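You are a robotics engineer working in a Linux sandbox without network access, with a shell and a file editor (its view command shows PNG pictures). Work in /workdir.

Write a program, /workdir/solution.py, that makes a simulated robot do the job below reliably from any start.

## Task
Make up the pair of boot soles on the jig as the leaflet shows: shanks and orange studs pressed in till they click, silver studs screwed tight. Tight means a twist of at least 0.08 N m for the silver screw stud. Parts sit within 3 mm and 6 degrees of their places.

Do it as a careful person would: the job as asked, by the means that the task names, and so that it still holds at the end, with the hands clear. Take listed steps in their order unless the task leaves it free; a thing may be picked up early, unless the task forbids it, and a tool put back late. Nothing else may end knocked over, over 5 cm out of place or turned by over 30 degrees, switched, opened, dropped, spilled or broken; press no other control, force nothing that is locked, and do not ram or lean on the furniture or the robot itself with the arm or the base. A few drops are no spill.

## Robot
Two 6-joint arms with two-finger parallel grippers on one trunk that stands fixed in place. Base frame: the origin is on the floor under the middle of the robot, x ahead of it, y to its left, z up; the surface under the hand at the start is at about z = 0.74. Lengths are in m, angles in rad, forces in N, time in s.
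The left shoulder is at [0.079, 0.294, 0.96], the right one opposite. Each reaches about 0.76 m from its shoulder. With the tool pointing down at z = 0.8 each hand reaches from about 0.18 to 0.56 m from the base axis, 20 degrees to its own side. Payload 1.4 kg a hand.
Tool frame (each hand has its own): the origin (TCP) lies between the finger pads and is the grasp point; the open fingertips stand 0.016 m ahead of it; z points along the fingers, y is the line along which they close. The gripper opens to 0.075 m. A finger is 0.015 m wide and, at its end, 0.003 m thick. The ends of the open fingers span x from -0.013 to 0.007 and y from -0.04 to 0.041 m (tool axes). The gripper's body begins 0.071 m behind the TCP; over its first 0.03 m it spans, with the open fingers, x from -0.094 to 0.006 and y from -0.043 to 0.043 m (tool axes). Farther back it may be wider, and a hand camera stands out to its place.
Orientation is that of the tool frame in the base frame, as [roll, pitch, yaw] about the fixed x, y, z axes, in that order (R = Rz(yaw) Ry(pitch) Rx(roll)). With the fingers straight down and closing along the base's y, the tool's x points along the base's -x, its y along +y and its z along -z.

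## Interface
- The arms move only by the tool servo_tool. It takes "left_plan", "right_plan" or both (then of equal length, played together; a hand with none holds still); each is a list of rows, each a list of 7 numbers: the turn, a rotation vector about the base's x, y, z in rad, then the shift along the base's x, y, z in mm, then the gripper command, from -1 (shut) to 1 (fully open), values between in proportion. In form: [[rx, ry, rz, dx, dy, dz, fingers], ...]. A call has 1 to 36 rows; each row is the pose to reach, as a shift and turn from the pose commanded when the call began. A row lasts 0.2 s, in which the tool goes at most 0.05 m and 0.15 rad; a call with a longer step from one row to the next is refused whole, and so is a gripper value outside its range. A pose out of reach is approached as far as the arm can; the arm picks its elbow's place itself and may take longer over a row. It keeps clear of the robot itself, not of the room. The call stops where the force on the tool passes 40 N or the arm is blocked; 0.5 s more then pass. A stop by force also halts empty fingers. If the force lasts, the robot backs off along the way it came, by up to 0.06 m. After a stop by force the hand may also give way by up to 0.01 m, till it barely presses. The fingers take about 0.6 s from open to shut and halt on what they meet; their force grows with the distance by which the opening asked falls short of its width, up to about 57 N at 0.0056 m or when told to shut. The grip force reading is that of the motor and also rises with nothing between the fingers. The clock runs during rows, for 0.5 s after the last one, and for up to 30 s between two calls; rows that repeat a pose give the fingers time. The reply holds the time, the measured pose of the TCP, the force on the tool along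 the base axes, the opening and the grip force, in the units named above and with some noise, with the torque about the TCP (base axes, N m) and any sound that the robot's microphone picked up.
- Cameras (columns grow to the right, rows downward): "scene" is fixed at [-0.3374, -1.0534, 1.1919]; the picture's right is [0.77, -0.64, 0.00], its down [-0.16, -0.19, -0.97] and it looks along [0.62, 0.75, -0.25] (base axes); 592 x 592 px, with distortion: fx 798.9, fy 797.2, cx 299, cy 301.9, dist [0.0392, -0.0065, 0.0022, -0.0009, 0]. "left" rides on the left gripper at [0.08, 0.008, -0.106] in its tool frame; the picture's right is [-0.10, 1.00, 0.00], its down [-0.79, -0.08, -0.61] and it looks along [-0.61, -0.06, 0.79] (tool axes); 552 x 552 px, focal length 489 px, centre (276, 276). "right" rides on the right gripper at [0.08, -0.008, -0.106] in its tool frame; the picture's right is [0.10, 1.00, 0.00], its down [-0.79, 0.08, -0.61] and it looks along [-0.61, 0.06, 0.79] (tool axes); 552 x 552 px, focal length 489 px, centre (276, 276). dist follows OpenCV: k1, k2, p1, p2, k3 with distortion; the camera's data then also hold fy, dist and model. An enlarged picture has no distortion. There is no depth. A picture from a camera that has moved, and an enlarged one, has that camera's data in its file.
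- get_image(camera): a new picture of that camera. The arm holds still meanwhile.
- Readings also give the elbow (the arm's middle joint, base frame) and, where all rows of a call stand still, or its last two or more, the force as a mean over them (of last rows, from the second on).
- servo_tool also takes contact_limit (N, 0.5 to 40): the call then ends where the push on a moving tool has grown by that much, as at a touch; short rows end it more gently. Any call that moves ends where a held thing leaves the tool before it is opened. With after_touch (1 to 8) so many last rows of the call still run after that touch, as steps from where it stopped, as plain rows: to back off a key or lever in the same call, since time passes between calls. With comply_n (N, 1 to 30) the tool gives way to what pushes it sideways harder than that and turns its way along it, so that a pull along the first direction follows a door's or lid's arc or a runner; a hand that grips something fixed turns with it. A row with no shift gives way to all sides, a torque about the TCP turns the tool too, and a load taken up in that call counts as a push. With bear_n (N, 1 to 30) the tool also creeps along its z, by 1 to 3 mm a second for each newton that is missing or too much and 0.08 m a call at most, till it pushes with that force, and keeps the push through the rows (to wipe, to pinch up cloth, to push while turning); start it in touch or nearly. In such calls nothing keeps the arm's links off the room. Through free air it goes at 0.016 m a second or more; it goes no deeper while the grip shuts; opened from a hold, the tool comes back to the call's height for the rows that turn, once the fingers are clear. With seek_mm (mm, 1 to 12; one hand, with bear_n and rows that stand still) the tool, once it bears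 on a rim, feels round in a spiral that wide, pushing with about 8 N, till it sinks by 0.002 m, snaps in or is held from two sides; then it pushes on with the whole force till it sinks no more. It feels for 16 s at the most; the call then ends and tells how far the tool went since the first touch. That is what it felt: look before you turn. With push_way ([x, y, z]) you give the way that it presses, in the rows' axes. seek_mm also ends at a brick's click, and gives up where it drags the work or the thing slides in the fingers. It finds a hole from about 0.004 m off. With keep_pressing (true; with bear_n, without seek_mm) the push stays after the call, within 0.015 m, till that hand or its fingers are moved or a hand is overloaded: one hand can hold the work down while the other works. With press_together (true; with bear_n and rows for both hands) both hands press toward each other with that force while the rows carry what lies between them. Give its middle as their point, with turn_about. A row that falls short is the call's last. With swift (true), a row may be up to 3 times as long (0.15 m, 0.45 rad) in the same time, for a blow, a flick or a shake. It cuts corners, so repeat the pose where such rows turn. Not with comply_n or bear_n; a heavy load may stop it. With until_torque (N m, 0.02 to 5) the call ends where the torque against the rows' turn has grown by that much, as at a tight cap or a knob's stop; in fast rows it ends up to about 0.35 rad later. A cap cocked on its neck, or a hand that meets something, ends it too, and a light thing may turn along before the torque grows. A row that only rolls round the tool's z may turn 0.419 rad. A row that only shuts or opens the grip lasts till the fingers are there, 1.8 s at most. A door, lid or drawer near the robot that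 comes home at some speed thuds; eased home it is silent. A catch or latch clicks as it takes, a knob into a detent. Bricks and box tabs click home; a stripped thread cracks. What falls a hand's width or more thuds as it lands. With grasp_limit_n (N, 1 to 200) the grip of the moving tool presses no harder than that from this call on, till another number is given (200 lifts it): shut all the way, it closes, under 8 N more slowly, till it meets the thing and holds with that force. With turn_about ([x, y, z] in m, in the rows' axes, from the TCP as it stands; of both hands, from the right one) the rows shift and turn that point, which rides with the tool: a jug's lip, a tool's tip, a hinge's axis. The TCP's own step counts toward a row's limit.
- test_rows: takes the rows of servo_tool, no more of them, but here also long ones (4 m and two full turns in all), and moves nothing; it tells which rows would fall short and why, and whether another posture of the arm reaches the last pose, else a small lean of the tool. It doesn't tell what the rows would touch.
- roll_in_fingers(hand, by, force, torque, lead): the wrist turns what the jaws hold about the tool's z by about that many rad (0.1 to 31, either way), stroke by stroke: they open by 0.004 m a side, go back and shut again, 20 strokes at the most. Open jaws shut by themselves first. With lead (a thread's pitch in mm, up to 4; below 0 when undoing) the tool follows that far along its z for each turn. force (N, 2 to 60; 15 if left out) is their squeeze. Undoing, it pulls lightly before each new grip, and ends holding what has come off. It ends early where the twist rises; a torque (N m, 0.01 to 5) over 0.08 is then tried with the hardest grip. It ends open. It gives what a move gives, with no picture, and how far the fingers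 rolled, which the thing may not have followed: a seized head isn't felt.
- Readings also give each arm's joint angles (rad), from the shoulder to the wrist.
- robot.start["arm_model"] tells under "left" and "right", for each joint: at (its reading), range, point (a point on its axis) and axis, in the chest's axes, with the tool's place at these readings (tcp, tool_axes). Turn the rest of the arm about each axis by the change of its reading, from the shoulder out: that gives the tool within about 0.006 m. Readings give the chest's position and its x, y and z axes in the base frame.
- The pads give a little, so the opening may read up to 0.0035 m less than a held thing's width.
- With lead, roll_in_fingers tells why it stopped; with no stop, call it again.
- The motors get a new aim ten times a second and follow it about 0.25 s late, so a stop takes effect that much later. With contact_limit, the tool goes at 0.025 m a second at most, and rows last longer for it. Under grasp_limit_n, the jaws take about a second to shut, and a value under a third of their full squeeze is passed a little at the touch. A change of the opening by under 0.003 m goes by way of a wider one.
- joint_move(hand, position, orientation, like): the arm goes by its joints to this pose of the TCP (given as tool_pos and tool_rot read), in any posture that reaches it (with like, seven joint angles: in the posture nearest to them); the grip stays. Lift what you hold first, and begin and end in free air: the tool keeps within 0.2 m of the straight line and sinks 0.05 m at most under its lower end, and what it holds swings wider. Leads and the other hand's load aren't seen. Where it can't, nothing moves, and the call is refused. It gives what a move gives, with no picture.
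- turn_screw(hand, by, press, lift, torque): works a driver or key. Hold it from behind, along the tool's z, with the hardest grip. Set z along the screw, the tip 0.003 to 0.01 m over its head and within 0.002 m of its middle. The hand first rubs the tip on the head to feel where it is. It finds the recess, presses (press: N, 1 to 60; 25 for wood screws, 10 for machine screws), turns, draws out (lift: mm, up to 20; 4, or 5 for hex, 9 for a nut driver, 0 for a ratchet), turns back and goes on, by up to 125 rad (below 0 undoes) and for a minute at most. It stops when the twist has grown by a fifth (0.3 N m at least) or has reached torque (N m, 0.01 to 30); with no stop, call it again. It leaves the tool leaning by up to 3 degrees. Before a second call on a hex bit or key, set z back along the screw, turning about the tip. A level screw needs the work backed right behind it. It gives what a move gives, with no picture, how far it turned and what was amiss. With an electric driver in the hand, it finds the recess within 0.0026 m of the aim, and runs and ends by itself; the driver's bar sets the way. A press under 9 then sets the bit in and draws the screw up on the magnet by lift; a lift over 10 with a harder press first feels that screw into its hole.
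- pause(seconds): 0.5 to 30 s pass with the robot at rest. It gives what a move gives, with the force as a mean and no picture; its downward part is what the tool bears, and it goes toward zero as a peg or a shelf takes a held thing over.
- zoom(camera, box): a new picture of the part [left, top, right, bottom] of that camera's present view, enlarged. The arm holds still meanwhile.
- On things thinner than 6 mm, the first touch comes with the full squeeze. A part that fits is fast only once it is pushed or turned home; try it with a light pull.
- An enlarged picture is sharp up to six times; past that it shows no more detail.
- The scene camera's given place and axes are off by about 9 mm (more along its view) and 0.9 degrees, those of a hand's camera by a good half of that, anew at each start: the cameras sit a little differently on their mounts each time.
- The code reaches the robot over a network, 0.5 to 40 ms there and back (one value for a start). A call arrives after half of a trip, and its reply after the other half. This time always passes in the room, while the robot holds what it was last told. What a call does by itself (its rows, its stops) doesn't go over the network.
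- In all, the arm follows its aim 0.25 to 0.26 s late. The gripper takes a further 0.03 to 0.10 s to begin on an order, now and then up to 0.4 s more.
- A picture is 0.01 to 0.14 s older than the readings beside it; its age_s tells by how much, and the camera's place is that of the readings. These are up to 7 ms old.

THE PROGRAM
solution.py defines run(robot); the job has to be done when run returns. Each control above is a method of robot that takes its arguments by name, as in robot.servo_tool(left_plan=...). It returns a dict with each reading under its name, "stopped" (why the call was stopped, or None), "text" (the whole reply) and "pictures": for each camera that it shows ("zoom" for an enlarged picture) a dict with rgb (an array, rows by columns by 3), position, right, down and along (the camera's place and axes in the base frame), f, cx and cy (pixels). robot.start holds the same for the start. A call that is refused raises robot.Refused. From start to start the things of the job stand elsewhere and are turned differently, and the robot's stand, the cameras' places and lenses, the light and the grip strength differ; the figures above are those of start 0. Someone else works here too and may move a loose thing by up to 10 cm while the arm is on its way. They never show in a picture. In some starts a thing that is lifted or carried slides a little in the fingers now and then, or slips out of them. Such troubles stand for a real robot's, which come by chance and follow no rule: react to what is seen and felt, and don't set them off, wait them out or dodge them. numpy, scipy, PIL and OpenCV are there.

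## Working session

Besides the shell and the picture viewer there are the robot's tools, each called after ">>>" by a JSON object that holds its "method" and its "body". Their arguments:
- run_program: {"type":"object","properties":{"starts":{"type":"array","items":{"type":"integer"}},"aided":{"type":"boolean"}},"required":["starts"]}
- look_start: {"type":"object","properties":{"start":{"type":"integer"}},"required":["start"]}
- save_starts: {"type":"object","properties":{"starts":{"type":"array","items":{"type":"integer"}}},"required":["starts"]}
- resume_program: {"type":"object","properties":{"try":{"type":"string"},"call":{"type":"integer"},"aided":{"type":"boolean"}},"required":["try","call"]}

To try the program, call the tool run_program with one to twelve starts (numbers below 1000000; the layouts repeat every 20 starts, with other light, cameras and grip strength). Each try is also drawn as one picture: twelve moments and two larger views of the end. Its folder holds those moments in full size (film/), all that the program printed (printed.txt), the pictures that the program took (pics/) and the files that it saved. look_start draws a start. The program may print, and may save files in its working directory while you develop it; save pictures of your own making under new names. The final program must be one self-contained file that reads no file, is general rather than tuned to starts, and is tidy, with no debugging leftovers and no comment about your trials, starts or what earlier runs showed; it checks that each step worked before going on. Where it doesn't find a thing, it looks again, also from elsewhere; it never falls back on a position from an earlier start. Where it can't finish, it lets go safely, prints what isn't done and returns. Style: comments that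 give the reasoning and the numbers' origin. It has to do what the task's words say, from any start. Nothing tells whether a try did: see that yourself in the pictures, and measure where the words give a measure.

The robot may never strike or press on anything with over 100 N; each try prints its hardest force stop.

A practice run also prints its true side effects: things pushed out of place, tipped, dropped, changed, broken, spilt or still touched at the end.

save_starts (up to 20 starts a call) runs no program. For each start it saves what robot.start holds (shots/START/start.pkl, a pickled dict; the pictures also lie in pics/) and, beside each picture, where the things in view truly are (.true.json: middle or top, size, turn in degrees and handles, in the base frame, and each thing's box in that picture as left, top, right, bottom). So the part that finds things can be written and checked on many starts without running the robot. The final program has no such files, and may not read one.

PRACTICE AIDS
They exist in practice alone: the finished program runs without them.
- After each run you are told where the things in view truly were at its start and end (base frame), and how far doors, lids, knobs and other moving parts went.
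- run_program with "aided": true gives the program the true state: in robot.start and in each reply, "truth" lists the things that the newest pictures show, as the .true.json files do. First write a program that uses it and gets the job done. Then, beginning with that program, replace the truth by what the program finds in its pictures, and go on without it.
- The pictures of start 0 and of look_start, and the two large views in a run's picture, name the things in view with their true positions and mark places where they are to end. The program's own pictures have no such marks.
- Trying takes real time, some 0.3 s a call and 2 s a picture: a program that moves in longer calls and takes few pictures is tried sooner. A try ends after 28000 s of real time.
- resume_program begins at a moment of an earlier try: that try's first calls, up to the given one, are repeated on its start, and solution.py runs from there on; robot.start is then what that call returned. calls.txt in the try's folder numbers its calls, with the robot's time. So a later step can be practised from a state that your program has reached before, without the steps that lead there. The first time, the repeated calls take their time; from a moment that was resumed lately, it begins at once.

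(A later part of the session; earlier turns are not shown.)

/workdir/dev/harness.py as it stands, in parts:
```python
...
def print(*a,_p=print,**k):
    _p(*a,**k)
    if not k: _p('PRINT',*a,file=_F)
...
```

>>> {"method": "run_program", "body": {"starts": [134,135,136,137,138,139,140,141,142,143,144,145]}}

```text
start 134: the program ran to its end; ended at 1159 s after 612 calls; force stops 0; side effects: none; picture: runs/056_start134/film.png
truly, at the start (base frame, m): left boot sole middle [0.575, 0.344, 0.757], turned -94.0 degrees; right boot sole middle [0.555, -0.442, 0.757], turned -90.0 degrees; yellow clamp bar middle [0.66, -0.328, 0.758], turned -92.0 degrees; black shank middle [0.611, 0.215, 0.754], turned -2.0 degrees; orange stud middle [0.515, 0.192, 0.756], turned -92.0 degrees; orange stud middle [0.56, 0.191, 0.756], turned -92.0 degrees; orange stud middle [0.561, 0.241, 0.756], turned -92.0 degrees; silver screw stud middle [0.47, 0.194, 0.757], turned -92.0 degrees; silver screw stud middle [0.472, 0.244, 0.757], turned -92.0 degrees; black shank middle [0.601, -0.316, 0.754], turned -2.0 degrees; orange stud middle [0.507, -0.287, 0.756], turned -92.0 degrees; orange stud middle [0.505, -0.337, 0.756], turned -92.0 degrees; orange stud middle [0.552, -0.289, 0.756], turned -92.0 degrees; orange stud middle [0.55, -0.339, 0.756], turned -92.0 degrees; silver screw stud middle [0.462, -0.285, 0.757], turned -92.0 degrees; silver screw stud middle [0.46, -0.335, 0.757], turned -92.0 degrees
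truly, at the end (base frame, m): left boot sole middle [0.567, 0.069, 0.756], turned -91.0 degrees; right boot sole middle [0.567, -0.039, 0.756], turned -90.0 degrees; yellow clamp bar middle [0.511, 0.015, 0.766], turned 90.0 degrees; black shank middle [0.561, 0.072, 0.762], turned 90.0 degrees; orange stud middle [0.659, 0.044, 0.764], turned -96.0 degrees; orange stud middle [0.66, 0.085, 0.764], turned -87.0 degrees; orange stud middle [0.613, 0.039, 0.764], turned -104.0 degrees; orange stud middle [0.614, 0.097, 0.764], turned -100.0 degrees; silver screw stud middle [0.468, 0.051, 0.766], turned -31.0 degrees; silver screw stud middle [0.469, 0.089, 0.766], turned -27.0 degrees; black shank middle [0.561, -0.042, 0.762], turned -91.0 degrees; orange stud middle [0.659, -0.057, 0.764], turned -86.0 degrees; orange stud middle [0.659, -0.016, 0.764], turned -43.0 degrees; orange stud middle [0.613, -0.069, 0.764], turned -81.0 degrees; orange stud middle [0.613, -0.011, 0.764], turned -53.0 degrees; silver screw stud middle [0.468, -0.057, 0.766], turned 31.0 degrees
Trying again: the clamp bar lay askew.
Both soles are made up.

start 135: the program ran to its end; ended at 1143 s after 633 calls; force stops 0; side effects: none; picture: runs/056_start135/film.png
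truly, at the start (base frame, m): left boot sole middle [0.567, 0.343, 0.757], turned -92.0 degrees; right boot sole middle [0.546, -0.436, 0.757], turned -91.0 degrees; yellow clamp bar middle [0.652, -0.323, 0.758], turned -93.0 degrees; black shank middle [0.607, 0.215, 0.754], turned 0.0 degrees; orange stud middle [0.512, 0.19, 0.756], turned -90.0 degrees; orange stud middle [0.512, 0.24, 0.756], turned -90.0 degrees; orange stud middle [0.557, 0.19, 0.756], turned -90.0 degrees; orange stud middle [0.557, 0.24, 0.756], turned -90.0 degrees; silver screw stud middle [0.467, 0.19, 0.757], turned -90.0 degrees; silver screw stud middle [0.467, 0.24, 0.757], turned -90.0 degrees; black shank middle [0.592, -0.31, 0.754], turned -3.0 degrees; orange stud middle [0.498, -0.28, 0.756], turned -93.0 degrees; orange stud middle [0.496, -0.33, 0.756], turned -93.0 degrees; orange stud middle [0.543, -0.282, 0.756], turned -93.0 degrees; orange stud middle [0.541, -0.332, 0.756], turned -93.0 degrees; silver screw stud middle [0.453, -0.278, 0.757], turned -93.0 degrees
truly, at the end (base frame, m): left boot sole middle [0.567, 0.069, 0.756], turned -91.0 degrees; right boot sole middle [0.567, -0.039, 0.756], turned -91.0 degrees; yellow clamp bar middle [0.511, 0.015, 0.766], turned -90.0 degrees; black shank middle [0.561, 0.072, 0.762], turned 90.0 degrees; orange stud middle [0.659, 0.085, 0.764], turned -84.0 degrees; orange stud middle [0.659, 0.044, 0.764], turned -89.0 degrees; orange stud middle [0.613, 0.097, 0.764], turned -99.0 degrees; orange stud middle [0.613, 0.039, 0.764], turned -104.0 degrees; silver screw stud middle [0.468, 0.089, 0.766], turned -28.0 degrees; silver screw stud middle [0.468, 0.051, 0.766], turned -32.0 degrees; black shank middle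 [0.561, -0.042, 0.762], turned -91.0 degrees; orange stud middle [0.658, -0.057, 0.764], turned -90.0 degrees; orange stud middle [0.659, -0.016, 0.764], turned -45.0 degrees; orange stud middle [0.612, -0.068, 0.764], turned -77.0 degrees; orange stud middle [0.613, -0.01, 0.764], turned -48.0 degrees; silver screw stud middle [0.467, -0.057, 0.766], turned 30.0 degrees
Trying again: the clamp bar lay askew.
Both soles are made up.

start 136: the program ran to its end; ended at 1167 s after 633 calls; force stops 0; side effects: none; picture: runs/056_start136/film.png
truly, at the start (base frame, m): left boot sole middle [0.58, 0.346, 0.757], turned -96.0 degrees; right boot sole middle [0.558, -0.44, 0.757], turned -85.0 degrees; yellow clamp bar middle [0.652, -0.317, 0.758], turned -87.0 degrees; black shank middle [0.612, 0.216, 0.754], turned -4.0 degrees; orange stud middle [0.515, 0.197, 0.756], turned -94.0 degrees; orange stud middle [0.518, 0.247, 0.756], turned -94.0 degrees; orange stud middle [0.56, 0.194, 0.756], turned -94.0 degrees; orange stud middle [0.563, 0.244, 0.756], turned -94.0 degrees; silver screw stud middle [0.47, 0.2, 0.757], turned -94.0 degrees; black shank middle [0.591, -0.31, 0.754], turned 3.0 degrees; orange stud middle [0.495, -0.29, 0.756], turned -87.0 degrees; orange stud middle [0.498, -0.34, 0.756], turned -87.0 degrees; orange stud middle [0.54, -0.288, 0.756], turned -87.0 degrees; orange stud middle [0.543, -0.338, 0.756], turned -87.0 degrees; silver screw stud middle [0.45, -0.292, 0.757], turned -87.0 degrees; silver screw stud middle [0.453, -0.342, 0.757], turned -87.0 degrees
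truly, at the end (base frame, m): left boot sole middle [0.567, 0.069, 0.756], turned -90.0 degrees; right boot sole middle [0.567, -0.039, 0.756], turned -91.0 degrees; yellow clamp bar middle [0.511, 0.015, 0.766], turned 90.0 degrees; black shank middle [0.561, 0.072, 0.762], turned 90.0 degrees; orange stud middle [0.659, 0.044, 0.764], turned -94.0 degrees; orange stud middle [0.659, 0.085, 0.764], turned -89.0 degrees; orange stud middle [0.613, 0.039, 0.764], turned -102.0 degrees; orange stud middle [0.613, 0.097, 0.764], turned -97.0 degrees; silver screw stud middle [0.468, 0.051, 0.766], turned -32.0 degrees; silver screw stud middle [0.468, 0.089, 0.766], turned -28.0 degrees; black shank middle [0.561, -0.042, 0.762], turned 89.0 degrees; orange stud middle [0.659, -0.016, 0.764], turned -41.0 degrees; orange stud middle [0.658, -0.057, 0.764], turned -48.0 degrees; orange stud middle [0.613, -0.011, 0.764], turned -53.0 degrees; orange stud middle [0.612, -0.069, 0.764], turned -58.0 degrees; silver screw stud middle [0.468, -0.019, 0.766], turned 34.0 degrees
Both soles are made up.

start 137: the program ran to its end; ended at 1144 s after 619 calls; force stops 0; side effects: none; picture: runs/056_start137/film.png
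truly, at the start (base frame, m): left boot sole middle [0.565, 0.374, 0.757], turned -84.0 degrees; right boot sole middle [0.581, -0.43, 0.757], turned -79.0 degrees; yellow clamp bar middle [0.662, -0.299, 0.758], turned -81.0 degrees; black shank middle [0.622, 0.253, 0.754], turned 8.0 degrees; orange stud middle [0.532, 0.215, 0.756], turned -82.0 degrees; orange stud middle [0.525, 0.265, 0.756], turned -82.0 degrees; orange stud middle [0.576, 0.221, 0.756], turned -82.0 degrees; orange stud middle [0.569, 0.271, 0.756], turned -82.0 degrees; silver screw stud middle [0.487, 0.209, 0.757], turned -82.0 degrees; silver screw stud middle [0.48, 0.258, 0.757], turned -82.0 degrees; black shank middle [0.601, -0.298, 0.754], turned 9.0 degrees; orange stud middle [0.504, -0.287, 0.756], turned -81.0 degrees; orange stud middle [0.511, -0.337, 0.756], turned -81.0 degrees; orange stud middle [0.548, -0.281, 0.756], turned -81.0 degrees; orange stud middle [0.556, -0.33, 0.756], turned -81.0 degrees; silver screw stud middle [0.459, -0.294, 0.757], turned -81.0 degrees
truly, at the end (base frame, m): left boot sole middle [0.568, 0.069, 0.756], turned -91.0 degrees; right boot sole middle [0.567, -0.039, 0.756], turned -91.0 degrees; yellow clamp bar middle [0.511, 0.015, 0.766], turned 89.0 degrees; black shank middle [0.562, 0.072, 0.762], turned 90.0 degrees; orange stud middle [0.66, 0.085, 0.764], turned -91.0 degrees; orange stud middle [0.659, 0.044, 0.764], turned -94.0 degrees; orange stud middle [0.614, 0.097, 0.764], turned -91.0 degrees; orange stud middle [0.613, 0.039, 0.764], turned -103.0 degrees; silver screw stud middle [0.469, 0.089, 0.766], turned -29.0 degrees; silver screw stud middle [0.468, 0.051, 0.766], turned -39.0 degrees; black shank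 middle [0.561, -0.042, 0.762], turned 89.0 degrees; orange stud middle [0.659, -0.016, 0.764], turned -46.0 degrees; orange stud middle [0.659, -0.057, 0.764], turned -49.0 degrees; orange stud middle [0.613, -0.011, 0.764], turned -49.0 degrees; orange stud middle [0.613, -0.069, 0.764], turned -54.0 degrees; silver screw stud middle [0.468, -0.019, 0.766], turned 33.0 degrees
Trying again: the clamp bar lay askew.
Both soles are made up.

start 138: the program ran to its end; ended at 1162 s after 630 calls; force stops 0; side effects: none; picture: runs/056_start138/film.png
truly, at the start (base frame, m): left boot sole middle [0.556, 0.366, 0.757], turned -86.0 degrees; right boot sole middle [0.562, -0.43, 0.757], turned -87.0 degrees; yellow clamp bar middle [0.659, -0.311, 0.758], turned -89.0 degrees; black shank middle [0.61, 0.243, 0.754], turned 6.0 degrees; orange stud middle [0.518, 0.208, 0.756], turned -84.0 degrees; orange stud middle [0.512, 0.258, 0.756], turned -84.0 degrees; orange stud middle [0.563, 0.213, 0.756], turned -84.0 degrees; orange stud middle [0.557, 0.263, 0.756], turned -84.0 degrees; silver screw stud middle [0.473, 0.203, 0.757], turned -84.0 degrees; silver screw stud middle [0.468, 0.253, 0.757], turned -84.0 degrees; black shank middle [0.599, -0.302, 0.754], turned 1.0 degrees; orange stud middle [0.504, -0.279, 0.756], turned -89.0 degrees; orange stud middle [0.505, -0.329, 0.756], turned -89.0 degrees; orange stud middle [0.549, -0.278, 0.756], turned -89.0 degrees; orange stud middle [0.55, -0.328, 0.756], turned -89.0 degrees; silver screw stud middle [0.459, -0.279, 0.757], turned -89.0 degrees
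truly, at the end (base frame, m): left boot sole middle [0.567, 0.069, 0.756], turned -91.0 degrees; right boot sole middle [0.567, -0.039, 0.756], turned -91.0 degrees; yellow clamp bar middle [0.511, 0.016, 0.766], turned 90.0 degrees; black shank middle [0.561, 0.072, 0.762], turned 90.0 degrees; orange stud middle [0.659, 0.085, 0.764], turned -85.0 degrees; orange stud middle [0.659, 0.044, 0.764], turned -92.0 degrees; orange stud middle [0.613, 0.098, 0.764], turned -91.0 degrees; orange stud middle [0.613, 0.04, 0.764], turned -103.0 degrees; silver screw stud middle [0.468, 0.089, 0.766], turned -29.0 degrees; silver screw stud middle [0.468, 0.051, 0.766], turned -32.0 degrees; black shank middle [0.561, -0.042, 0.762], turned 89.0 degrees; orange stud middle [0.659, -0.016, 0.764], turned -104.0 degrees; orange stud middle [0.659, -0.057, 0.764], turned -43.0 degrees; orange stud middle [0.613, -0.01, 0.764], turned -73.0 degrees; orange stud middle [0.613, -0.068, 0.764], turned -56.0 degrees; silver screw stud middle [0.468, -0.019, 0.766], turned 33.0 degrees
Trying again: the clamp bar lay askew.
Both soles are made up.

start 139: the program ran to its end; ended at 1137 s after 611 calls; force stops 0; side effects: none; picture: runs/056_start139/film.png
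truly, at the start (base frame, m): left boot sole middle [0.556, 0.358, 0.757], turned -83.0 degrees; right boot sole middle [0.567, -0.438, 0.757], turned -85.0 degrees; yellow clamp bar middle [0.661, -0.315, 0.758], turned -87.0 degrees; black shank middle [0.616, 0.238, 0.754], turned 9.0 degrees; orange stud middle [0.526, 0.198, 0.756], turned -81.0 degrees; orange stud middle [0.518, 0.248, 0.756], turned -81.0 degrees; orange stud middle [0.57, 0.205, 0.756], turned -81.0 degrees; orange stud middle [0.562, 0.255, 0.756], turned -81.0 degrees; silver screw stud middle [0.481, 0.191, 0.757], turned -81.0 degrees; silver screw stud middle [0.474, 0.241, 0.757], turned -81.0 degrees; black shank middle [0.601, -0.308, 0.754], turned 3.0 degrees; orange stud middle [0.504, -0.288, 0.756], turned -87.0 degrees; orange stud middle [0.507, -0.338, 0.756], turned -87.0 degrees; orange stud middle [0.549, -0.286, 0.756], turned -87.0 degrees; orange stud middle [0.552, -0.335, 0.756], turned -87.0 degrees; silver screw stud middle [0.459, -0.29, 0.757], turned -87.0 degrees
truly, at the end (base frame, m): left boot sole middle [0.567, 0.069, 0.756], turned -90.0 degrees; right boot sole middle [0.567, -0.039, 0.756], turned -91.0 degrees; yellow clamp bar middle [0.511, 0.015, 0.766], turned 90.0 degrees; black shank middle [0.561, 0.072, 0.762], turned 90.0 degrees; orange stud middle [0.659, 0.085, 0.764], turned -90.0 degrees; orange stud middle [0.614, 0.097, 0.764], turned -91.0 degrees; orange stud middle [0.613, 0.039, 0.764], turned -102.0 degrees; silver screw stud middle [0.468, 0.089, 0.766], turned 29.0 degrees; silver screw stud middle [0.468, 0.051, 0.766], turned -33.0 degrees; black shank middle [0.561, -0.042, 0.762], turned 89.0 degrees; orange stud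 middle [0.613, -0.011, 0.764], turned -69.0 degrees; silver screw stud middle [0.468, -0.019, 0.766], turned 34.0 degrees; silver screw stud middle [0.467, -0.057, 0.766], turned 30.0 degrees; left sole board middle [0.565, 0.301, 0.746], turned -81.0 degrees; sole jig middle [0.567, 0.015, 0.758], turned -90.0 degrees; right sole board middle [0.564, -0.38, 0.746], turned -87.0 degrees
Trying again: the clamp bar lay askew.
Both soles are made up.

start 140: the program ran to its end; ended at 1195 s after 656 calls; force stops 0; side effects: none; picture: runs/056_start140/film.png
truly, at the start (base frame, m): left boot sole middle [0.575, 0.362, 0.757], turned -92.0 degrees; right boot sole middle [0.552, -0.437, 0.757], turned -84.0 degrees; yellow clamp bar middle [0.645, -0.313, 0.758], turned -86.0 degrees; black shank middle [0.616, 0.234, 0.754], turned 0.0 degrees; orange stud middle [0.521, 0.209, 0.756], turned -90.0 degrees; orange stud middle [0.52, 0.259, 0.756], turned -90.0 degrees; orange stud middle [0.566, 0.209, 0.756], turned -90.0 degrees; orange stud middle [0.565, 0.259, 0.756], turned -90.0 degrees; silver screw stud middle [0.476, 0.208, 0.757], turned -90.0 degrees; silver screw stud middle [0.475, 0.258, 0.757], turned -90.0 degrees; black shank middle [0.584, -0.306, 0.754], turned 4.0 degrees; orange stud middle [0.488, -0.288, 0.756], turned -86.0 degrees; orange stud middle [0.491, -0.337, 0.756], turned -86.0 degrees; orange stud middle [0.533, -0.285, 0.756], turned -86.0 degrees; orange stud middle [0.536, -0.335, 0.756], turned -86.0 degrees; silver screw stud middle [0.443, -0.29, 0.757], turned -86.0 degrees
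truly, at the end (base frame, m): left boot sole middle [0.567, 0.069, 0.756], turned -91.0 degrees; right boot sole middle [0.566, -0.039, 0.756], turned -91.0 degrees; yellow clamp bar middle [0.51, 0.015, 0.766], turned 90.0 degrees; black shank middle [0.561, 0.072, 0.762], turned 90.0 degrees; orange stud middle [0.659, 0.085, 0.764], turned -84.0 degrees; orange stud middle [0.659, 0.044, 0.764], turned -88.0 degrees; orange stud middle [0.613, 0.097, 0.764], turned -98.0 degrees; orange stud middle [0.612, 0.039, 0.764], turned -102.0 degrees; silver screw stud middle [0.468, 0.089, 0.766], turned -29.0 degrees; silver screw stud middle [0.468, 0.051, 0.766], turned -32.0 degrees; black shank middle [0.56, -0.042, 0.762], turned 89.0 degrees; orange stud middle [0.658, -0.016, 0.764], turned -43.0 degrees; orange stud middle [0.658, -0.057, 0.764], turned -47.0 degrees; orange stud middle [0.612, -0.011, 0.764], turned -52.0 degrees; orange stud middle [0.612, -0.069, 0.764], turned -60.0 degrees; silver screw stud middle [0.467, -0.019, 0.766], turned 34.0 degrees
Trying again: the silver stud did not find its place.
Both soles are made up.

start 141: the program ran to its end; ended at 1291 s after 716 calls; force stops 0; side effects: none; picture: runs/056_start141/film.png
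truly, at the start (base frame, m): left boot sole middle [0.567, 0.364, 0.757], turned -86.0 degrees; right boot sole middle [0.543, -0.435, 0.757], turned -88.0 degrees; yellow clamp bar middle [0.643, -0.317, 0.758], turned -90.0 degrees; black shank middle [0.62, 0.24, 0.754], turned 6.0 degrees; orange stud middle [0.527, 0.206, 0.756], turned -84.0 degrees; orange stud middle [0.523, 0.256, 0.756], turned -84.0 degrees; orange stud middle [0.572, 0.211, 0.756], turned -84.0 degrees; orange stud middle [0.567, 0.26, 0.756], turned -84.0 degrees; silver screw stud middle [0.483, 0.202, 0.757], turned -84.0 degrees; silver screw stud middle [0.478, 0.251, 0.757], turned -84.0 degrees; black shank middle [0.583, -0.307, 0.754], turned 0.0 degrees; orange stud middle [0.488, -0.282, 0.756], turned -90.0 degrees; orange stud middle [0.488, -0.332, 0.756], turned -90.0 degrees; orange stud middle [0.533, -0.282, 0.756], turned -90.0 degrees; orange stud middle [0.533, -0.332, 0.756], turned -90.0 degrees; silver screw stud middle [0.443, -0.282, 0.757], turned -90.0 degrees
truly, at the end (base frame, m): left boot sole middle [0.567, 0.069, 0.756], turned -91.0 degrees; right boot sole middle [0.567, -0.039, 0.756], turned -90.0 degrees; yellow clamp bar middle [0.511, 0.016, 0.766], turned 90.0 degrees; black shank middle [0.561, 0.072, 0.762], turned 90.0 degrees; orange stud middle [0.66, 0.085, 0.764], turned -85.0 degrees; orange stud middle [0.659, 0.044, 0.764], turned -91.0 degrees; orange stud middle [0.614, 0.098, 0.764], turned -96.0 degrees; orange stud middle [0.613, 0.04, 0.764], turned -103.0 degrees; silver screw stud middle [0.469, 0.089, 0.766], turned -28.0 degrees; silver screw stud middle [0.468, 0.051, 0.766], turned -32.0 degrees; black shank middle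 [0.561, -0.042, 0.762], turned 89.0 degrees; orange stud middle [0.659, -0.016, 0.764], turned -89.0 degrees; orange stud middle [0.659, -0.057, 0.764], turned -44.0 degrees; orange stud middle [0.613, -0.011, 0.764], turned -75.0 degrees; orange stud middle [0.613, -0.069, 0.764], turned -55.0 degrees; silver screw stud middle [0.468, -0.019, 0.766], turned 33.0 degrees
Trying again: the clamp bar lay askew.
Trying again: the silver stud did not find its place.
Both soles are made up.

start 142: the program ran to its end; ended at 1205 s after 649 calls; force stops 0; side effects: none; picture: runs/056_start142/film.png
truly, at the start (base frame, m): left boot sole middle [0.557, 0.375, 0.757], turned -85.0 degrees; right boot sole middle [0.561, -0.442, 0.757], turned -87.0 degrees; yellow clamp bar middle [0.658, -0.322, 0.758], turned -89.0 degrees; black shank middle [0.612, 0.253, 0.754], turned 7.0 degrees; orange stud middle [0.521, 0.216, 0.756], turned -83.0 degrees; orange stud middle [0.515, 0.266, 0.756], turned -83.0 degrees; orange stud middle [0.566, 0.222, 0.756], turned -83.0 degrees; orange stud middle [0.56, 0.271, 0.756], turned -83.0 degrees; silver screw stud middle [0.476, 0.211, 0.757], turned -83.0 degrees; silver screw stud middle [0.47, 0.26, 0.757], turned -83.0 degrees; black shank middle [0.598, -0.313, 0.754], turned 1.0 degrees; orange stud middle [0.502, -0.291, 0.756], turned -89.0 degrees; orange stud middle [0.504, -0.341, 0.756], turned -89.0 degrees; orange stud middle [0.547, -0.29, 0.756], turned -89.0 degrees; orange stud middle [0.549, -0.34, 0.756], turned -89.0 degrees; silver screw stud middle [0.457, -0.292, 0.757], turned -89.0 degrees
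truly, at the end (base frame, m): left boot sole middle [0.568, 0.069, 0.756], turned -91.0 degrees; right boot sole middle [0.567, -0.039, 0.756], turned -91.0 degrees; yellow clamp bar middle [0.511, 0.016, 0.766], turned 90.0 degrees; black shank middle [0.562, 0.072, 0.762], turned 90.0 degrees; orange stud middle [0.66, 0.085, 0.764], turned -85.0 degrees; orange stud middle [0.659, 0.044, 0.764], turned -89.0 degrees; orange stud middle [0.614, 0.098, 0.764], turned -98.0 degrees; orange stud middle [0.613, 0.04, 0.764], turned -102.0 degrees; silver screw stud middle [0.469, 0.089, 0.766], turned -28.0 degrees; silver screw stud middle [0.468, 0.051, 0.766], turned -32.0 degrees; black shank middle [0.561, -0.042, 0.762], turned 89.0 degrees; orange stud middle [0.659, -0.016, 0.764], turned -92.0 degrees; orange stud middle [0.659, -0.057, 0.764], turned -44.0 degrees; orange stud middle [0.613, -0.01, 0.764], turned -74.0 degrees; orange stud middle [0.612, -0.068, 0.764], turned -54.0 degrees; silver screw stud middle [0.468, -0.019, 0.766], turned 33.0 degrees
Trying again: the clamp bar lay askew.
Both soles are made up.

start 143: the program ran to its end; ended at 1147 s after 637 calls; force stops 0; side effects: none; picture: runs/056_start143/film.png
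truly, at the start (base frame, m): left boot sole middle [0.581, 0.353, 0.757], turned -97.0 degrees; right boot sole middle [0.567, -0.428, 0.757], turned -88.0 degrees; yellow clamp bar middle [0.667, -0.31, 0.758], turned -90.0 degrees; black shank middle [0.61, 0.222, 0.754], turned -5.0 degrees; orange stud middle [0.513, 0.205, 0.756], turned -95.0 degrees; orange stud middle [0.517, 0.255, 0.756], turned -95.0 degrees; orange stud middle [0.558, 0.201, 0.756], turned -95.0 degrees; orange stud middle [0.562, 0.251, 0.756], turned -95.0 degrees; silver screw stud middle [0.468, 0.209, 0.757], turned -95.0 degrees; silver screw stud middle [0.472, 0.258, 0.757], turned -95.0 degrees; black shank middle [0.607, -0.3, 0.754], turned 0.0 degrees; orange stud middle [0.512, -0.325, 0.756], turned -90.0 degrees; orange stud middle [0.557, -0.275, 0.756], turned -90.0 degrees; orange stud middle [0.557, -0.325, 0.756], turned -90.0 degrees; silver screw stud middle [0.467, -0.275, 0.757], turned -90.0 degrees; silver screw stud middle [0.467, -0.325, 0.757], turned -90.0 degrees
truly, at the end (base frame, m): left boot sole middle [0.567, 0.069, 0.756], turned -91.0 degrees; right boot sole middle [0.567, -0.039, 0.756], turned -91.0 degrees; yellow clamp bar middle [0.511, 0.015, 0.766], turned 90.0 degrees; black shank middle [0.561, 0.072, 0.762], turned 90.0 degrees; orange stud middle [0.659, 0.085, 0.764], turned -85.0 degrees; orange stud middle [0.613, 0.039, 0.764], turned -103.0 degrees; orange stud middle [0.613, 0.097, 0.764], turned -98.0 degrees; silver screw stud middle [0.468, 0.051, 0.766], turned -32.0 degrees; silver screw stud middle [0.468, 0.089, 0.766], turned -28.0 degrees; black shank middle [0.561, -0.042, 0.762], turned -91.0 degrees; silver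 screw stud middle [0.468, -0.057, 0.766], turned 30.0 degrees; silver screw stud middle [0.468, -0.019, 0.766], turned 33.0 degrees; left sole board middle [0.576, 0.295, 0.746], turned -95.0 degrees; right sole board middle [0.567, -0.37, 0.746], turned -90.0 degrees; sole jig middle [0.567, 0.015, 0.758], turned -90.0 degrees
Trying again: the clamp bar lay askew.
Both soles are made up.

start 144: the program ran to its end; ended at 1137 s after 634 calls; force stops 0; side effects: none; picture: runs/056_start144/film.png
truly, at the start (base frame, m): left boot sole middle [0.567, 0.343, 0.757], turned -92.0 degrees; right boot sole middle [0.558, -0.436, 0.757], turned -88.0 degrees; yellow clamp bar middle [0.658, -0.318, 0.758], turned -90.0 degrees; black shank middle [0.607, 0.215, 0.754], turned 0.0 degrees; orange stud middle [0.512, 0.19, 0.756], turned -90.0 degrees; orange stud middle [0.512, 0.24, 0.756], turned -90.0 degrees; orange stud middle [0.557, 0.19, 0.756], turned -90.0 degrees; orange stud middle [0.557, 0.24, 0.756], turned -90.0 degrees; silver screw stud middle [0.467, 0.19, 0.757], turned -90.0 degrees; silver screw stud middle [0.467, 0.24, 0.757], turned -90.0 degrees; black shank middle [0.598, -0.308, 0.754], turned 0.0 degrees; orange stud middle [0.503, -0.284, 0.756], turned -90.0 degrees; orange stud middle [0.503, -0.334, 0.756], turned -90.0 degrees; orange stud middle [0.548, -0.284, 0.756], turned -90.0 degrees; orange stud middle [0.548, -0.334, 0.756], turned -90.0 degrees; silver screw stud middle [0.458, -0.284, 0.757], turned -90.0 degrees
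truly, at the end (base frame, m): left boot sole middle [0.567, 0.069, 0.756], turned -91.0 degrees; right boot sole middle [0.567, -0.039, 0.756], turned -91.0 degrees; yellow clamp bar middle [0.511, 0.015, 0.766], turned 90.0 degrees; black shank middle [0.561, 0.072, 0.762], turned 89.0 degrees; orange stud middle [0.659, 0.085, 0.764], turned -86.0 degrees; orange stud middle [0.659, 0.044, 0.764], turned -89.0 degrees; orange stud middle [0.613, 0.098, 0.764], turned -99.0 degrees; orange stud middle [0.613, 0.04, 0.764], turned -104.0 degrees; silver screw stud middle [0.468, 0.051, 0.766], turned -33.0 degrees; silver screw stud middle [0.468, 0.089, 0.766], turned -28.0 degrees; black shank middle [0.561, -0.042, 0.762], turned 89.0 degrees; orange stud middle [0.659, -0.016, 0.764], turned -89.0 degrees; orange stud middle [0.658, -0.057, 0.764], turned -44.0 degrees; orange stud middle [0.613, -0.01, 0.764], turned -70.0 degrees; orange stud middle [0.612, -0.068, 0.764], turned -55.0 degrees; silver screw stud middle [0.468, -0.019, 0.766], turned 35.0 degrees
Trying again: the clamp bar lay askew.
Both soles are made up.

start 145: the program ran to its end; ended at 1178 s after 637 calls; force stops 0; side effects: none; picture: runs/056_start145/film.png
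truly, at the start (base frame, m): left boot sole middle [0.567, 0.343, 0.757], turned -92.0 degrees; right boot sole middle [0.555, -0.433, 0.757], turned -86.0 degrees; yellow clamp bar middle [0.651, -0.313, 0.758], turned -88.0 degrees; black shank middle [0.607, 0.215, 0.754], turned 0.0 degrees; orange stud middle [0.512, 0.19, 0.756], turned -90.0 degrees; orange stud middle [0.512, 0.24, 0.756], turned -90.0 degrees; orange stud middle [0.557, 0.19, 0.756], turned -90.0 degrees; orange stud middle [0.557, 0.24, 0.756], turned -90.0 degrees; silver screw stud middle [0.467, 0.19, 0.757], turned -90.0 degrees; silver screw stud middle [0.467, 0.24, 0.757], turned -90.0 degrees; black shank middle [0.591, -0.304, 0.754], turned 2.0 degrees; orange stud middle [0.495, -0.282, 0.756], turned -88.0 degrees; orange stud middle [0.497, -0.332, 0.756], turned -88.0 degrees; orange stud middle [0.54, -0.281, 0.756], turned -88.0 degrees; orange stud middle [0.542, -0.331, 0.756], turned -88.0 degrees; silver screw stud middle [0.45, -0.284, 0.757], turned -88.0 degrees
truly, at the end (base frame, m): left boot sole middle [0.567, 0.069, 0.756], turned -91.0 degrees; right boot sole middle [0.567, -0.039, 0.756], turned -91.0 degrees; yellow clamp bar middle [0.511, 0.015, 0.766], turned 90.0 degrees; black shank middle [0.561, 0.072, 0.762], turned 90.0 degrees; orange stud middle [0.659, 0.085, 0.764], turned -85.0 degrees; orange stud middle [0.659, 0.044, 0.764], turned -88.0 degrees; orange stud middle [0.613, 0.097, 0.764], turned -98.0 degrees; orange stud middle [0.613, 0.039, 0.764], turned -103.0 degrees; silver screw stud middle [0.468, 0.089, 0.766], turned -28.0 degrees; silver screw stud middle [0.468, 0.051, 0.766], turned -32.0 degrees; black shank middle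 [0.561, -0.042, 0.762], turned 89.0 degrees; orange stud middle [0.659, -0.016, 0.764], turned -88.0 degrees; orange stud middle [0.659, -0.057, 0.764], turned -42.0 degrees; orange stud middle [0.613, -0.011, 0.764], turned -72.0 degrees; orange stud middle [0.613, -0.069, 0.764], turned -54.0 degrees; silver screw stud middle [0.468, -0.019, 0.766], turned 35.0 degrees
Both soles are made up.
```

```bash
cd /workdir; md5sum solution.py; ls runs/056_start139 runs/056_start139/film; head -c 1500 runs/056_start139/calls.txt; echo; tail -n 30 runs/056_start139/calls.txt | cut -c1-220
```

```text
f862e6a162e81afe9ff3e6f7fd45e9e4  solution.py
runs/056_start139:
calls.txt
film
film.png
pics
printed.txt
solution.py

runs/056_start139/film:
00_0s.png
01_43s.png
02_80s.png
03_121s.png
04_187s.png
05_266s.png
06_416s.png
07_574s.png
08_745s.png
09_874s.png
10_1024s.png
11_1137s.png
1 2.7 s servo_tool
2 6.1 s servo_tool
3 6.2 s get_image
4 10.5 s servo_tool
5 10.5 s get_image
6 12.2 s servo_tool
7 16.2 s servo_tool
8 16.3 s get_image
9 21.8 s servo_tool
10 21.8 s get_image
11 26.4 s servo_tool
12 26.5 s get_image
13 30.2 s servo_tool
14 30.3 s get_image
15 35.5 s servo_tool
16 38.4 s servo_tool
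17 38.4 s get_image
18 42.6 s servo_tool
19 42.6 s get_image
20 44.2 s servo_tool
21 48.5 s servo_tool
22 48.5 s get_image
23 54.1 s servo_tool
24 54.1 s get_image
25 58.7 s servo_tool
26 58.8 s get_image
27 62.7 s servo_tool
28 62.8 s get_image
29 64.2 s servo_tool
30 68.5 s servo_tool
31 68.5 s get_image
32 71.0 s servo_tool
33 71.0 s get_image
34 73.5 s servo_tool
35 75.0 s servo_tool
36 80.1 s servo_tool
37 80.1 s get_image
38 82.5 s servo_tool
39 82.5 s get_image
40 85.2 s servo_tool
41 85.3 s get_image
42 87.9 s servo_tool
43 87.9 s get_image
44 90.5 s servo_tool
45 90.6 s get_image
46 93.4 s servo_tool
47 93.4 s get_image
48 95.2 s servo_tool
49 97.9 s servo_tool
50 97.9 s get_image
51 99.5 s servo_tool
52 99.5 s get_image
53 100.9 s servo_tool
54 106.3 s servo_tool
55 109.8 s servo_tool
56 109.8 s get_image
57 112.2 s servo_tool
58 112.2 s get_image
59 114.7 s servo_tool
60 116.0 s servo_tool
61 120.6 s servo_tool
62 120.6 s get_image
63 123.1 s servo_tool
64 123.1 s get_image
65 125.9 s servo_tool
66 125.9 s get_image
67 127.7 s servo_tool
68 130.5 s servo_tool
69 130.5 s get_image
70 132.1 s servo_tool
71 132.1 s get_image
72 133.5 s servo_tool
73 138.7 
582 1068.7 s servo_tool
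583 1071.8 s servo_tool
584 1074.8 s servo_tool
585 1076.1 s servo_tool
586 1078.8 s servo_tool
587 1081.8 s servo_tool
588 1083.1 s servo_tool
589 1085.9 s servo_tool
590 1088.9 s servo_tool
591 1090.2 s servo_tool
592 1092.9 s servo_tool
593 1095.9 s servo_tool
594 1097.2 s servo_tool
595 1099.9 s servo_tool
596 1103.1 s servo_tool
597 1104.4 s servo_tool
598 1107.1 s servo_tool
599 1110.1 s servo_tool
600 1111.4 s servo_tool
601 1118.5 s servo_tool
602 1121.5 s servo_tool
603 1122.8 s servo_tool
604 1124.2 s servo_tool
605 1125.2 s servo_tool
606 1126.1 s servo_tool
607 1127.0 s servo_tool
608 1128.0 s servo_tool
609 1129.3 s servo_tool
610 1133.7 s servo_tool
611 1136.5 s servo_tool
```

View /workdir/runs/056_start139/film.png

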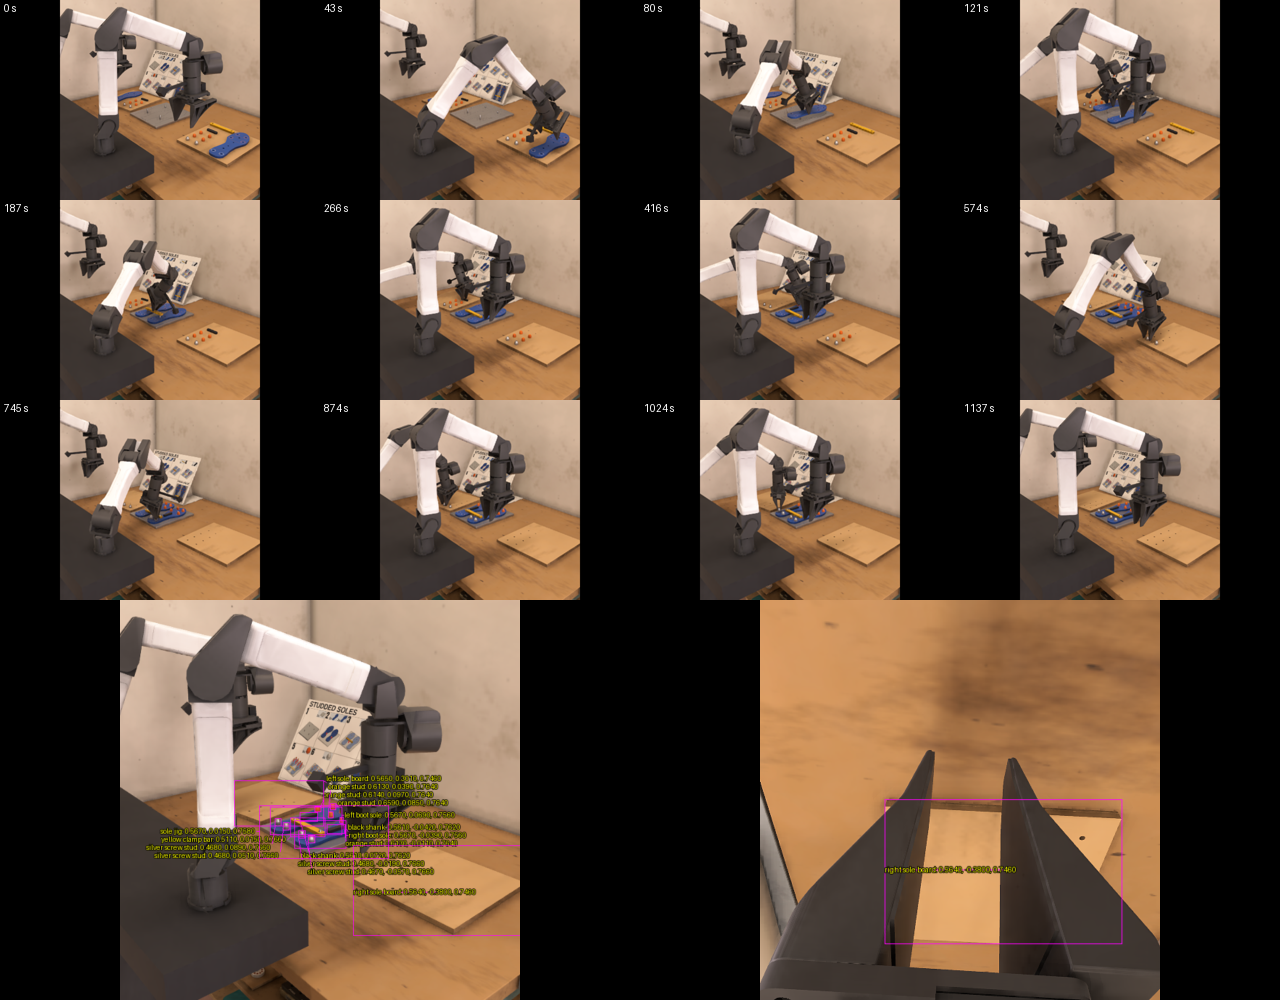

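```bash
cd /workdir; python3 - <<'E'
import glob,cv2,numpy as np,json
# for each try: of the pictures taken after the last orange stud, the hand picture with most orange blobs
tiles=[]
for s in range(134,146):
    fs=sorted(glob.glob(f'runs/056_start{s}/pics/*.png')+glob.glob(f'runs/056_start{s}/pics/*.jpg'))
    print(s,len(fs),fs[-1].split('/')[-1],[f.split('/')[-1] for f in sorted(glob.glob(f'runs/056_start{s}/film/*'))][-3:])
    fl=sorted(glob.glob(f'runs/056_start{s}/film/*'))
    def crop(f):
        im=cv2.imread(f);a=im.astype(int);m=(a[...,0]-a[...,2]>35)
        m[:int(len(m)*0.47)]=0;m[int(len(m)*0.72):]=0
        y,x=np.median(np.argwhere(m),0).astype(int)
        c=im[y-40:y+40,x-75:x+85]
        o=((c[...,2].astype(int)>200)&(c[...,1]<135)&(c[...,0]<80)).sum()
        return o,cv2.resize(c,None,fx=2.6,fy=2.6,interpolation=cv2.INTER_CUBIC),f
    o,c,f=max((crop(f) for f in fl[-3:]),key=lambda t:t[0])
    cv2.putText(c,f'{s} {f.split("/")[-1]}',(4,16),0,0.55,(255,255,255),2);tiles.append(c)
cv2.imwrite('/tmp/v.png',np.vstack([np.hstack(tiles[i:i+3]) for i in range(0,12,3)]))
E
```

```text
134 156 622_left.png ['09_878s.png', '10_1029s.png', '11_1159s.png']
135 166 638_left.png ['09_862s.png', '10_1015s.png', '11_1143s.png']
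136 171 642_left.png ['09_874s.png', '10_1021s.png', '11_1167s.png']
137 167 629_left.png ['09_834s.png', '10_982s.png', '11_1144s.png']
138 164 637_left.png ['09_857s.png', '10_1002s.png', '11_1162s.png']
139 160 620_left.png ['09_874s.png', '10_1024s.png', '11_1137s.png']
140 183 666_left.png ['09_859s.png', '10_1059s.png', '11_1195s.png']
141 201 727_left.png ['09_907s.png', '10_1118s.png', '11_1291s.png']
142 174 661_left.png ['09_862s.png', '10_1064s.png', '11_1205s.png']
143 176 647_left.png ['09_883s.png', '10_1035s.png', '11_1147s.png']
144 167 640_left.png ['09_852s.png', '10_1000s.png', '11_1137s.png']
145 166 649_left.png ['09_835s.png', '10_1030s.png', '11_1178s.png']
```

View /tmp/v.png

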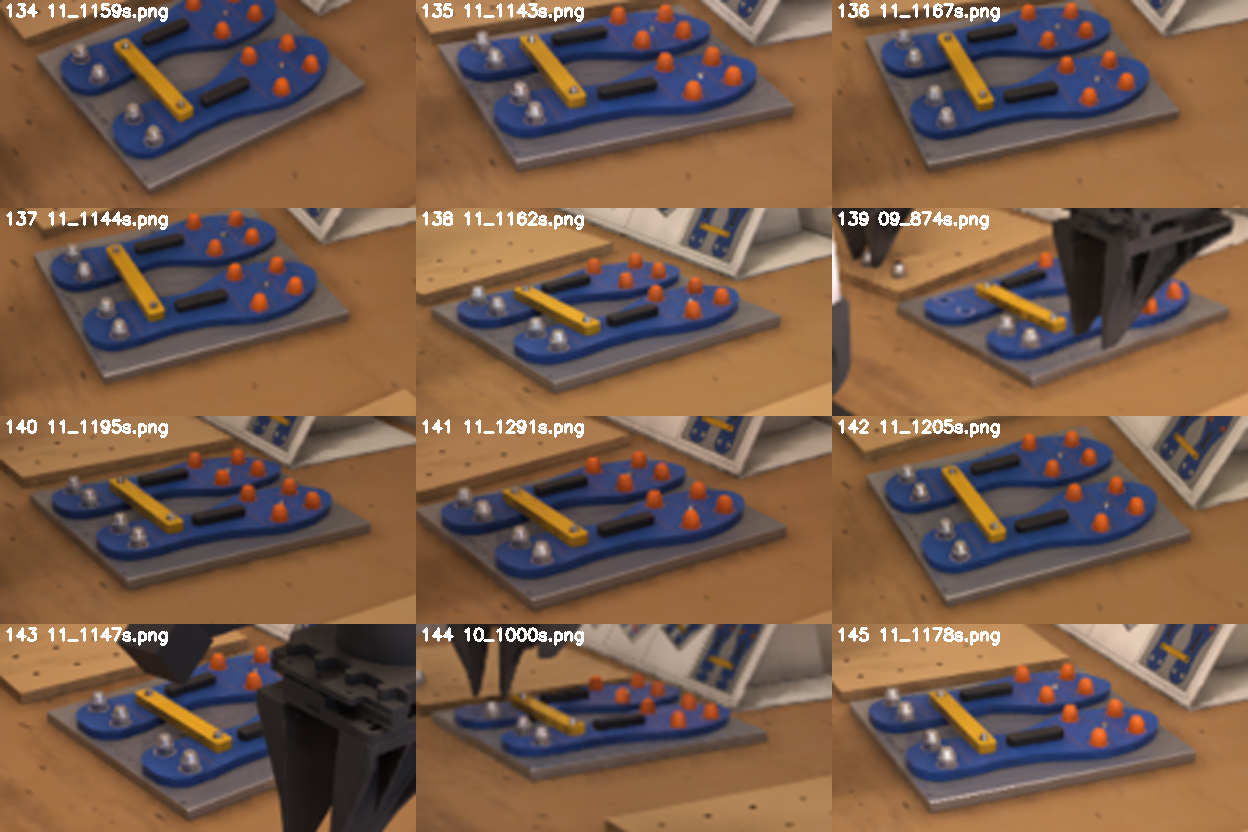

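```bash
cd /workdir; python3 - <<'E'
import glob,cv2,numpy as np
rows=[]
for s in (139,143):
    fs=sorted(glob.glob(f'runs/056_start{s}/pics/*.png'))
    t=[]
    def blobs(f):
        im=cv2.imread(f).astype(np.float32)+12;m=(np.log(im[...,2]/im[...,1])>0.6).astype(np.uint8)
        n,_,st,_=cv2.connectedComponentsWithStats(cv2.morphologyEx(m,cv2.MORPH_OPEN,np.ones((3,3))));return int((st[1:,4]>80).sum())
    late=fs[-62:]
    print(s,[(f.split('/')[-1][:5],blobs(f)) for f in late])
    pick=sorted(sorted(late,key=lambda f:(blobs(f),f))[-3:])
    for f in pick:
        im=cv2.resize(cv2.imread(f),(430,430));cv2.putText(im,f'{s} {f.split("/")[-1]}',(4,420),0,0.55,(255,255,255),2);t.append(im)
    rows.append(np.hstack(t))
cv2.imwrite('/tmp/v.png',np.vstack(rows))
E
cat runs/056_start139/printed.txt runs/056_start143/printed.txt; for s in $(seq 134 145); do cmp runs/056_start$s/solution.py solution.py; done
```

```text
139 [('304_r', 7), ('310_r', 2), ('312_r', 2), ('315_r', 3), ('320_r', 5), ('323_r', 5), ('325_r', 4), ('327_r', 4), ('329_r', 4), ('332_r', 4), ('334_r', 5), ('340_r', 2), ('342_r', 2), ('344_r', 2), ('350_r', 8), ('353_r', 8), ('355_r', 8), ('357_r', 8), ('363_r', 2), ('365_r', 1), ('367_r', 1), ('373_r', 6), ('376_r', 7), ('378_r', 7), ('384_r', 0), ('386_r', 0), ('388_r', 0), ('395_r', 0), ('398_r', 0), ('400_r', 0), ('402_r', 0), ('404_r', 0), ('406_r', 0), ('409_r', 0), ('458_r', 0), ('460_r', 0), ('462_r', 0), ('466_r', 0), ('469_r', 0), ('472_r', 0), ('475_r', 0), ('478_r', 0), ('480_r', 0), ('482_r', 0), ('484_r', 0), ('486_r', 0), ('535_l', 2), ('537_l', 1), ('539_l', 1), ('544_l', 3), ('547_l', 3), ('549_l', 3), ('551_l', 3), ('553_l', 3), ('555_l', 3), ('604_l', 2), ('606_l', 1), ('608_l', 0), ('612_l', 1), ('615_l', 1), ('618_l', 1), ('620_l',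 1)]
143 [('343_r', 5), ('346_r', 4), ('348_r', 4), ('350_r', 4), ('352_r', 5), ('358_r', 2), ('360_r', 2), ('362_r', 2), ('367_r', 9), ('370_r', 9), ('372_r', 9), ('374_r', 9), ('376_r', 9), ('378_r', 9), ('384_r', 1), ('387_r', 1), ('389_r', 1), ('393_r', 6), ('396_r', 7), ('398_r', 7), ('400_r', 7), ('408_r', 0), ('410_r', 0), ('412_r', 0), ('416_r', 0), ('419_r', 0), ('421_r', 0), ('423_r', 0), ('425_r', 0), ('427_r', 0), ('430_r', 0), ('432_r', 0), ('434_r', 0), ('436_r', 0), ('486_r', 0), ('488_r', 0), ('490_r', 0), ('495_r', 0), ('498_r', 0), ('501_r', 0), ('503_r', 0), ('505_r', 0), ('507_r', 0), ('509_r', 0), ('558_l', 3), ('560_l', 2), ('562_l', 2), ('567_l', 3), ('570_l', 3), ('572_l', 3), ('574_l', 3), ('576_l', 3), ('625_l', 3), ('627_l', 3), ('629_l', 3), ('633_l', 1), ('636_l', 1), ('638_l', 1), ('640_l', 1), ('642_l', 1), ('645_l', 1), ('647_l', 1)]
Trying again: the clamp bar lay askew.
Both soles are made up.
Trying again: the clamp bar lay askew.
Both soles are made up.
```

View /tmp/v.png

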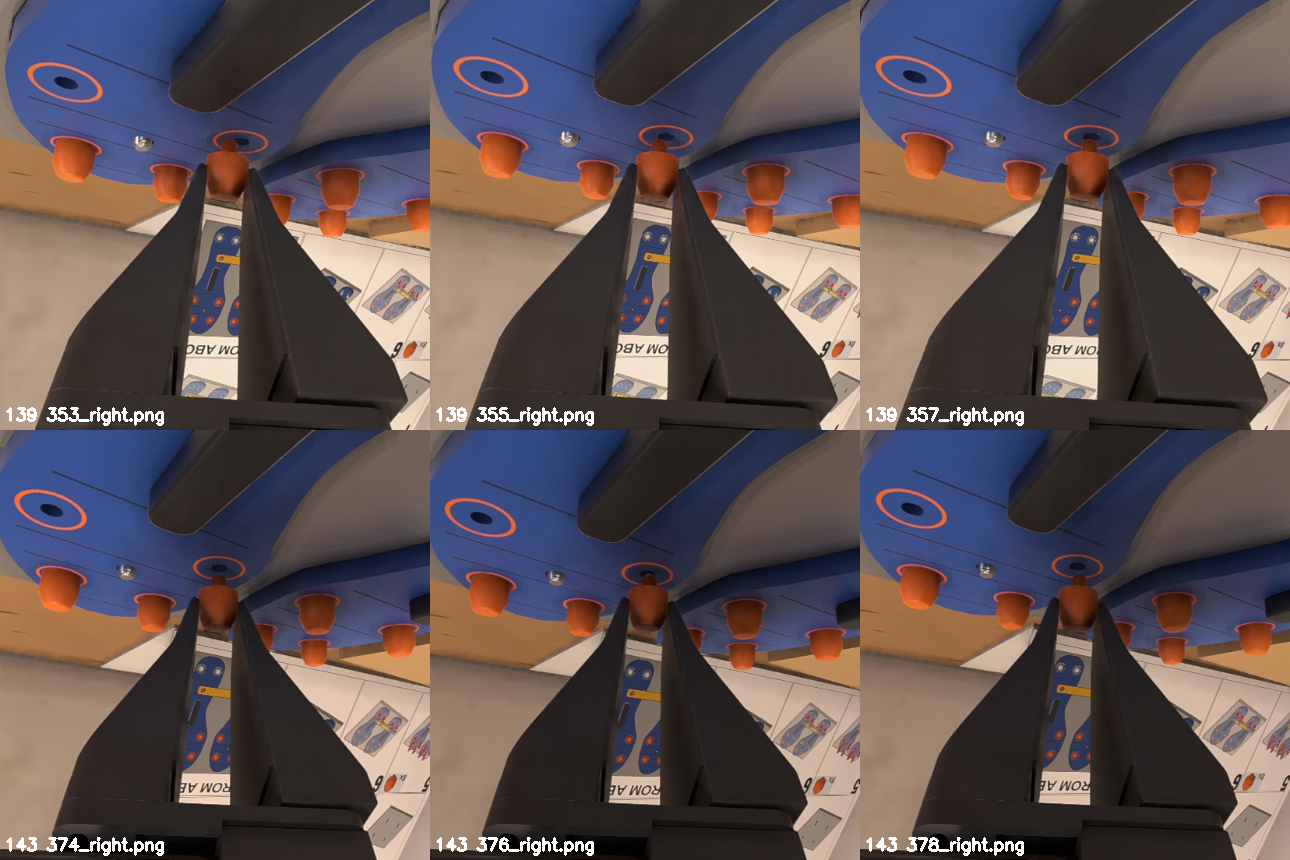

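```bash
cd /workdir; python3 - <<'E'
import glob,cv2,numpy as np
rows=[]
for s,last in ((139,'378'),(143,'400')):
    t=[cv2.resize(cv2.imread(f'runs/056_start{s}/pics/{last}_right.png'),(416,416))]
    fl=sorted(glob.glob(f'runs/056_start{s}/film/*'))
    im0=cv2.imread(fl[-1]).astype(int);m=(im0[...,0]-im0[...,2]>35);m[:int(len(m)*0.47)]=0;m[int(len(m)*0.72):]=0
    y,x=np.median(np.argwhere(m),0).astype(int)
    c=[]
    for f in fl[7:11]:
        im=cv2.resize(cv2.imread(f)[y-40:y+40,x-55:x+105],(416,208),interpolation=cv2.INTER_CUBIC);cv2.putText(im,f'{s} {f.split("/")[-1]}',(4,200),0,0.55,(255,255,255),2);c.append(im)
    rows.append(np.hstack(t+[np.vstack(c[:2]),np.vstack(c[2:])]))
cv2.imwrite('/tmp/v.png',np.vstack(rows))
E
```

```text
(no output)
```

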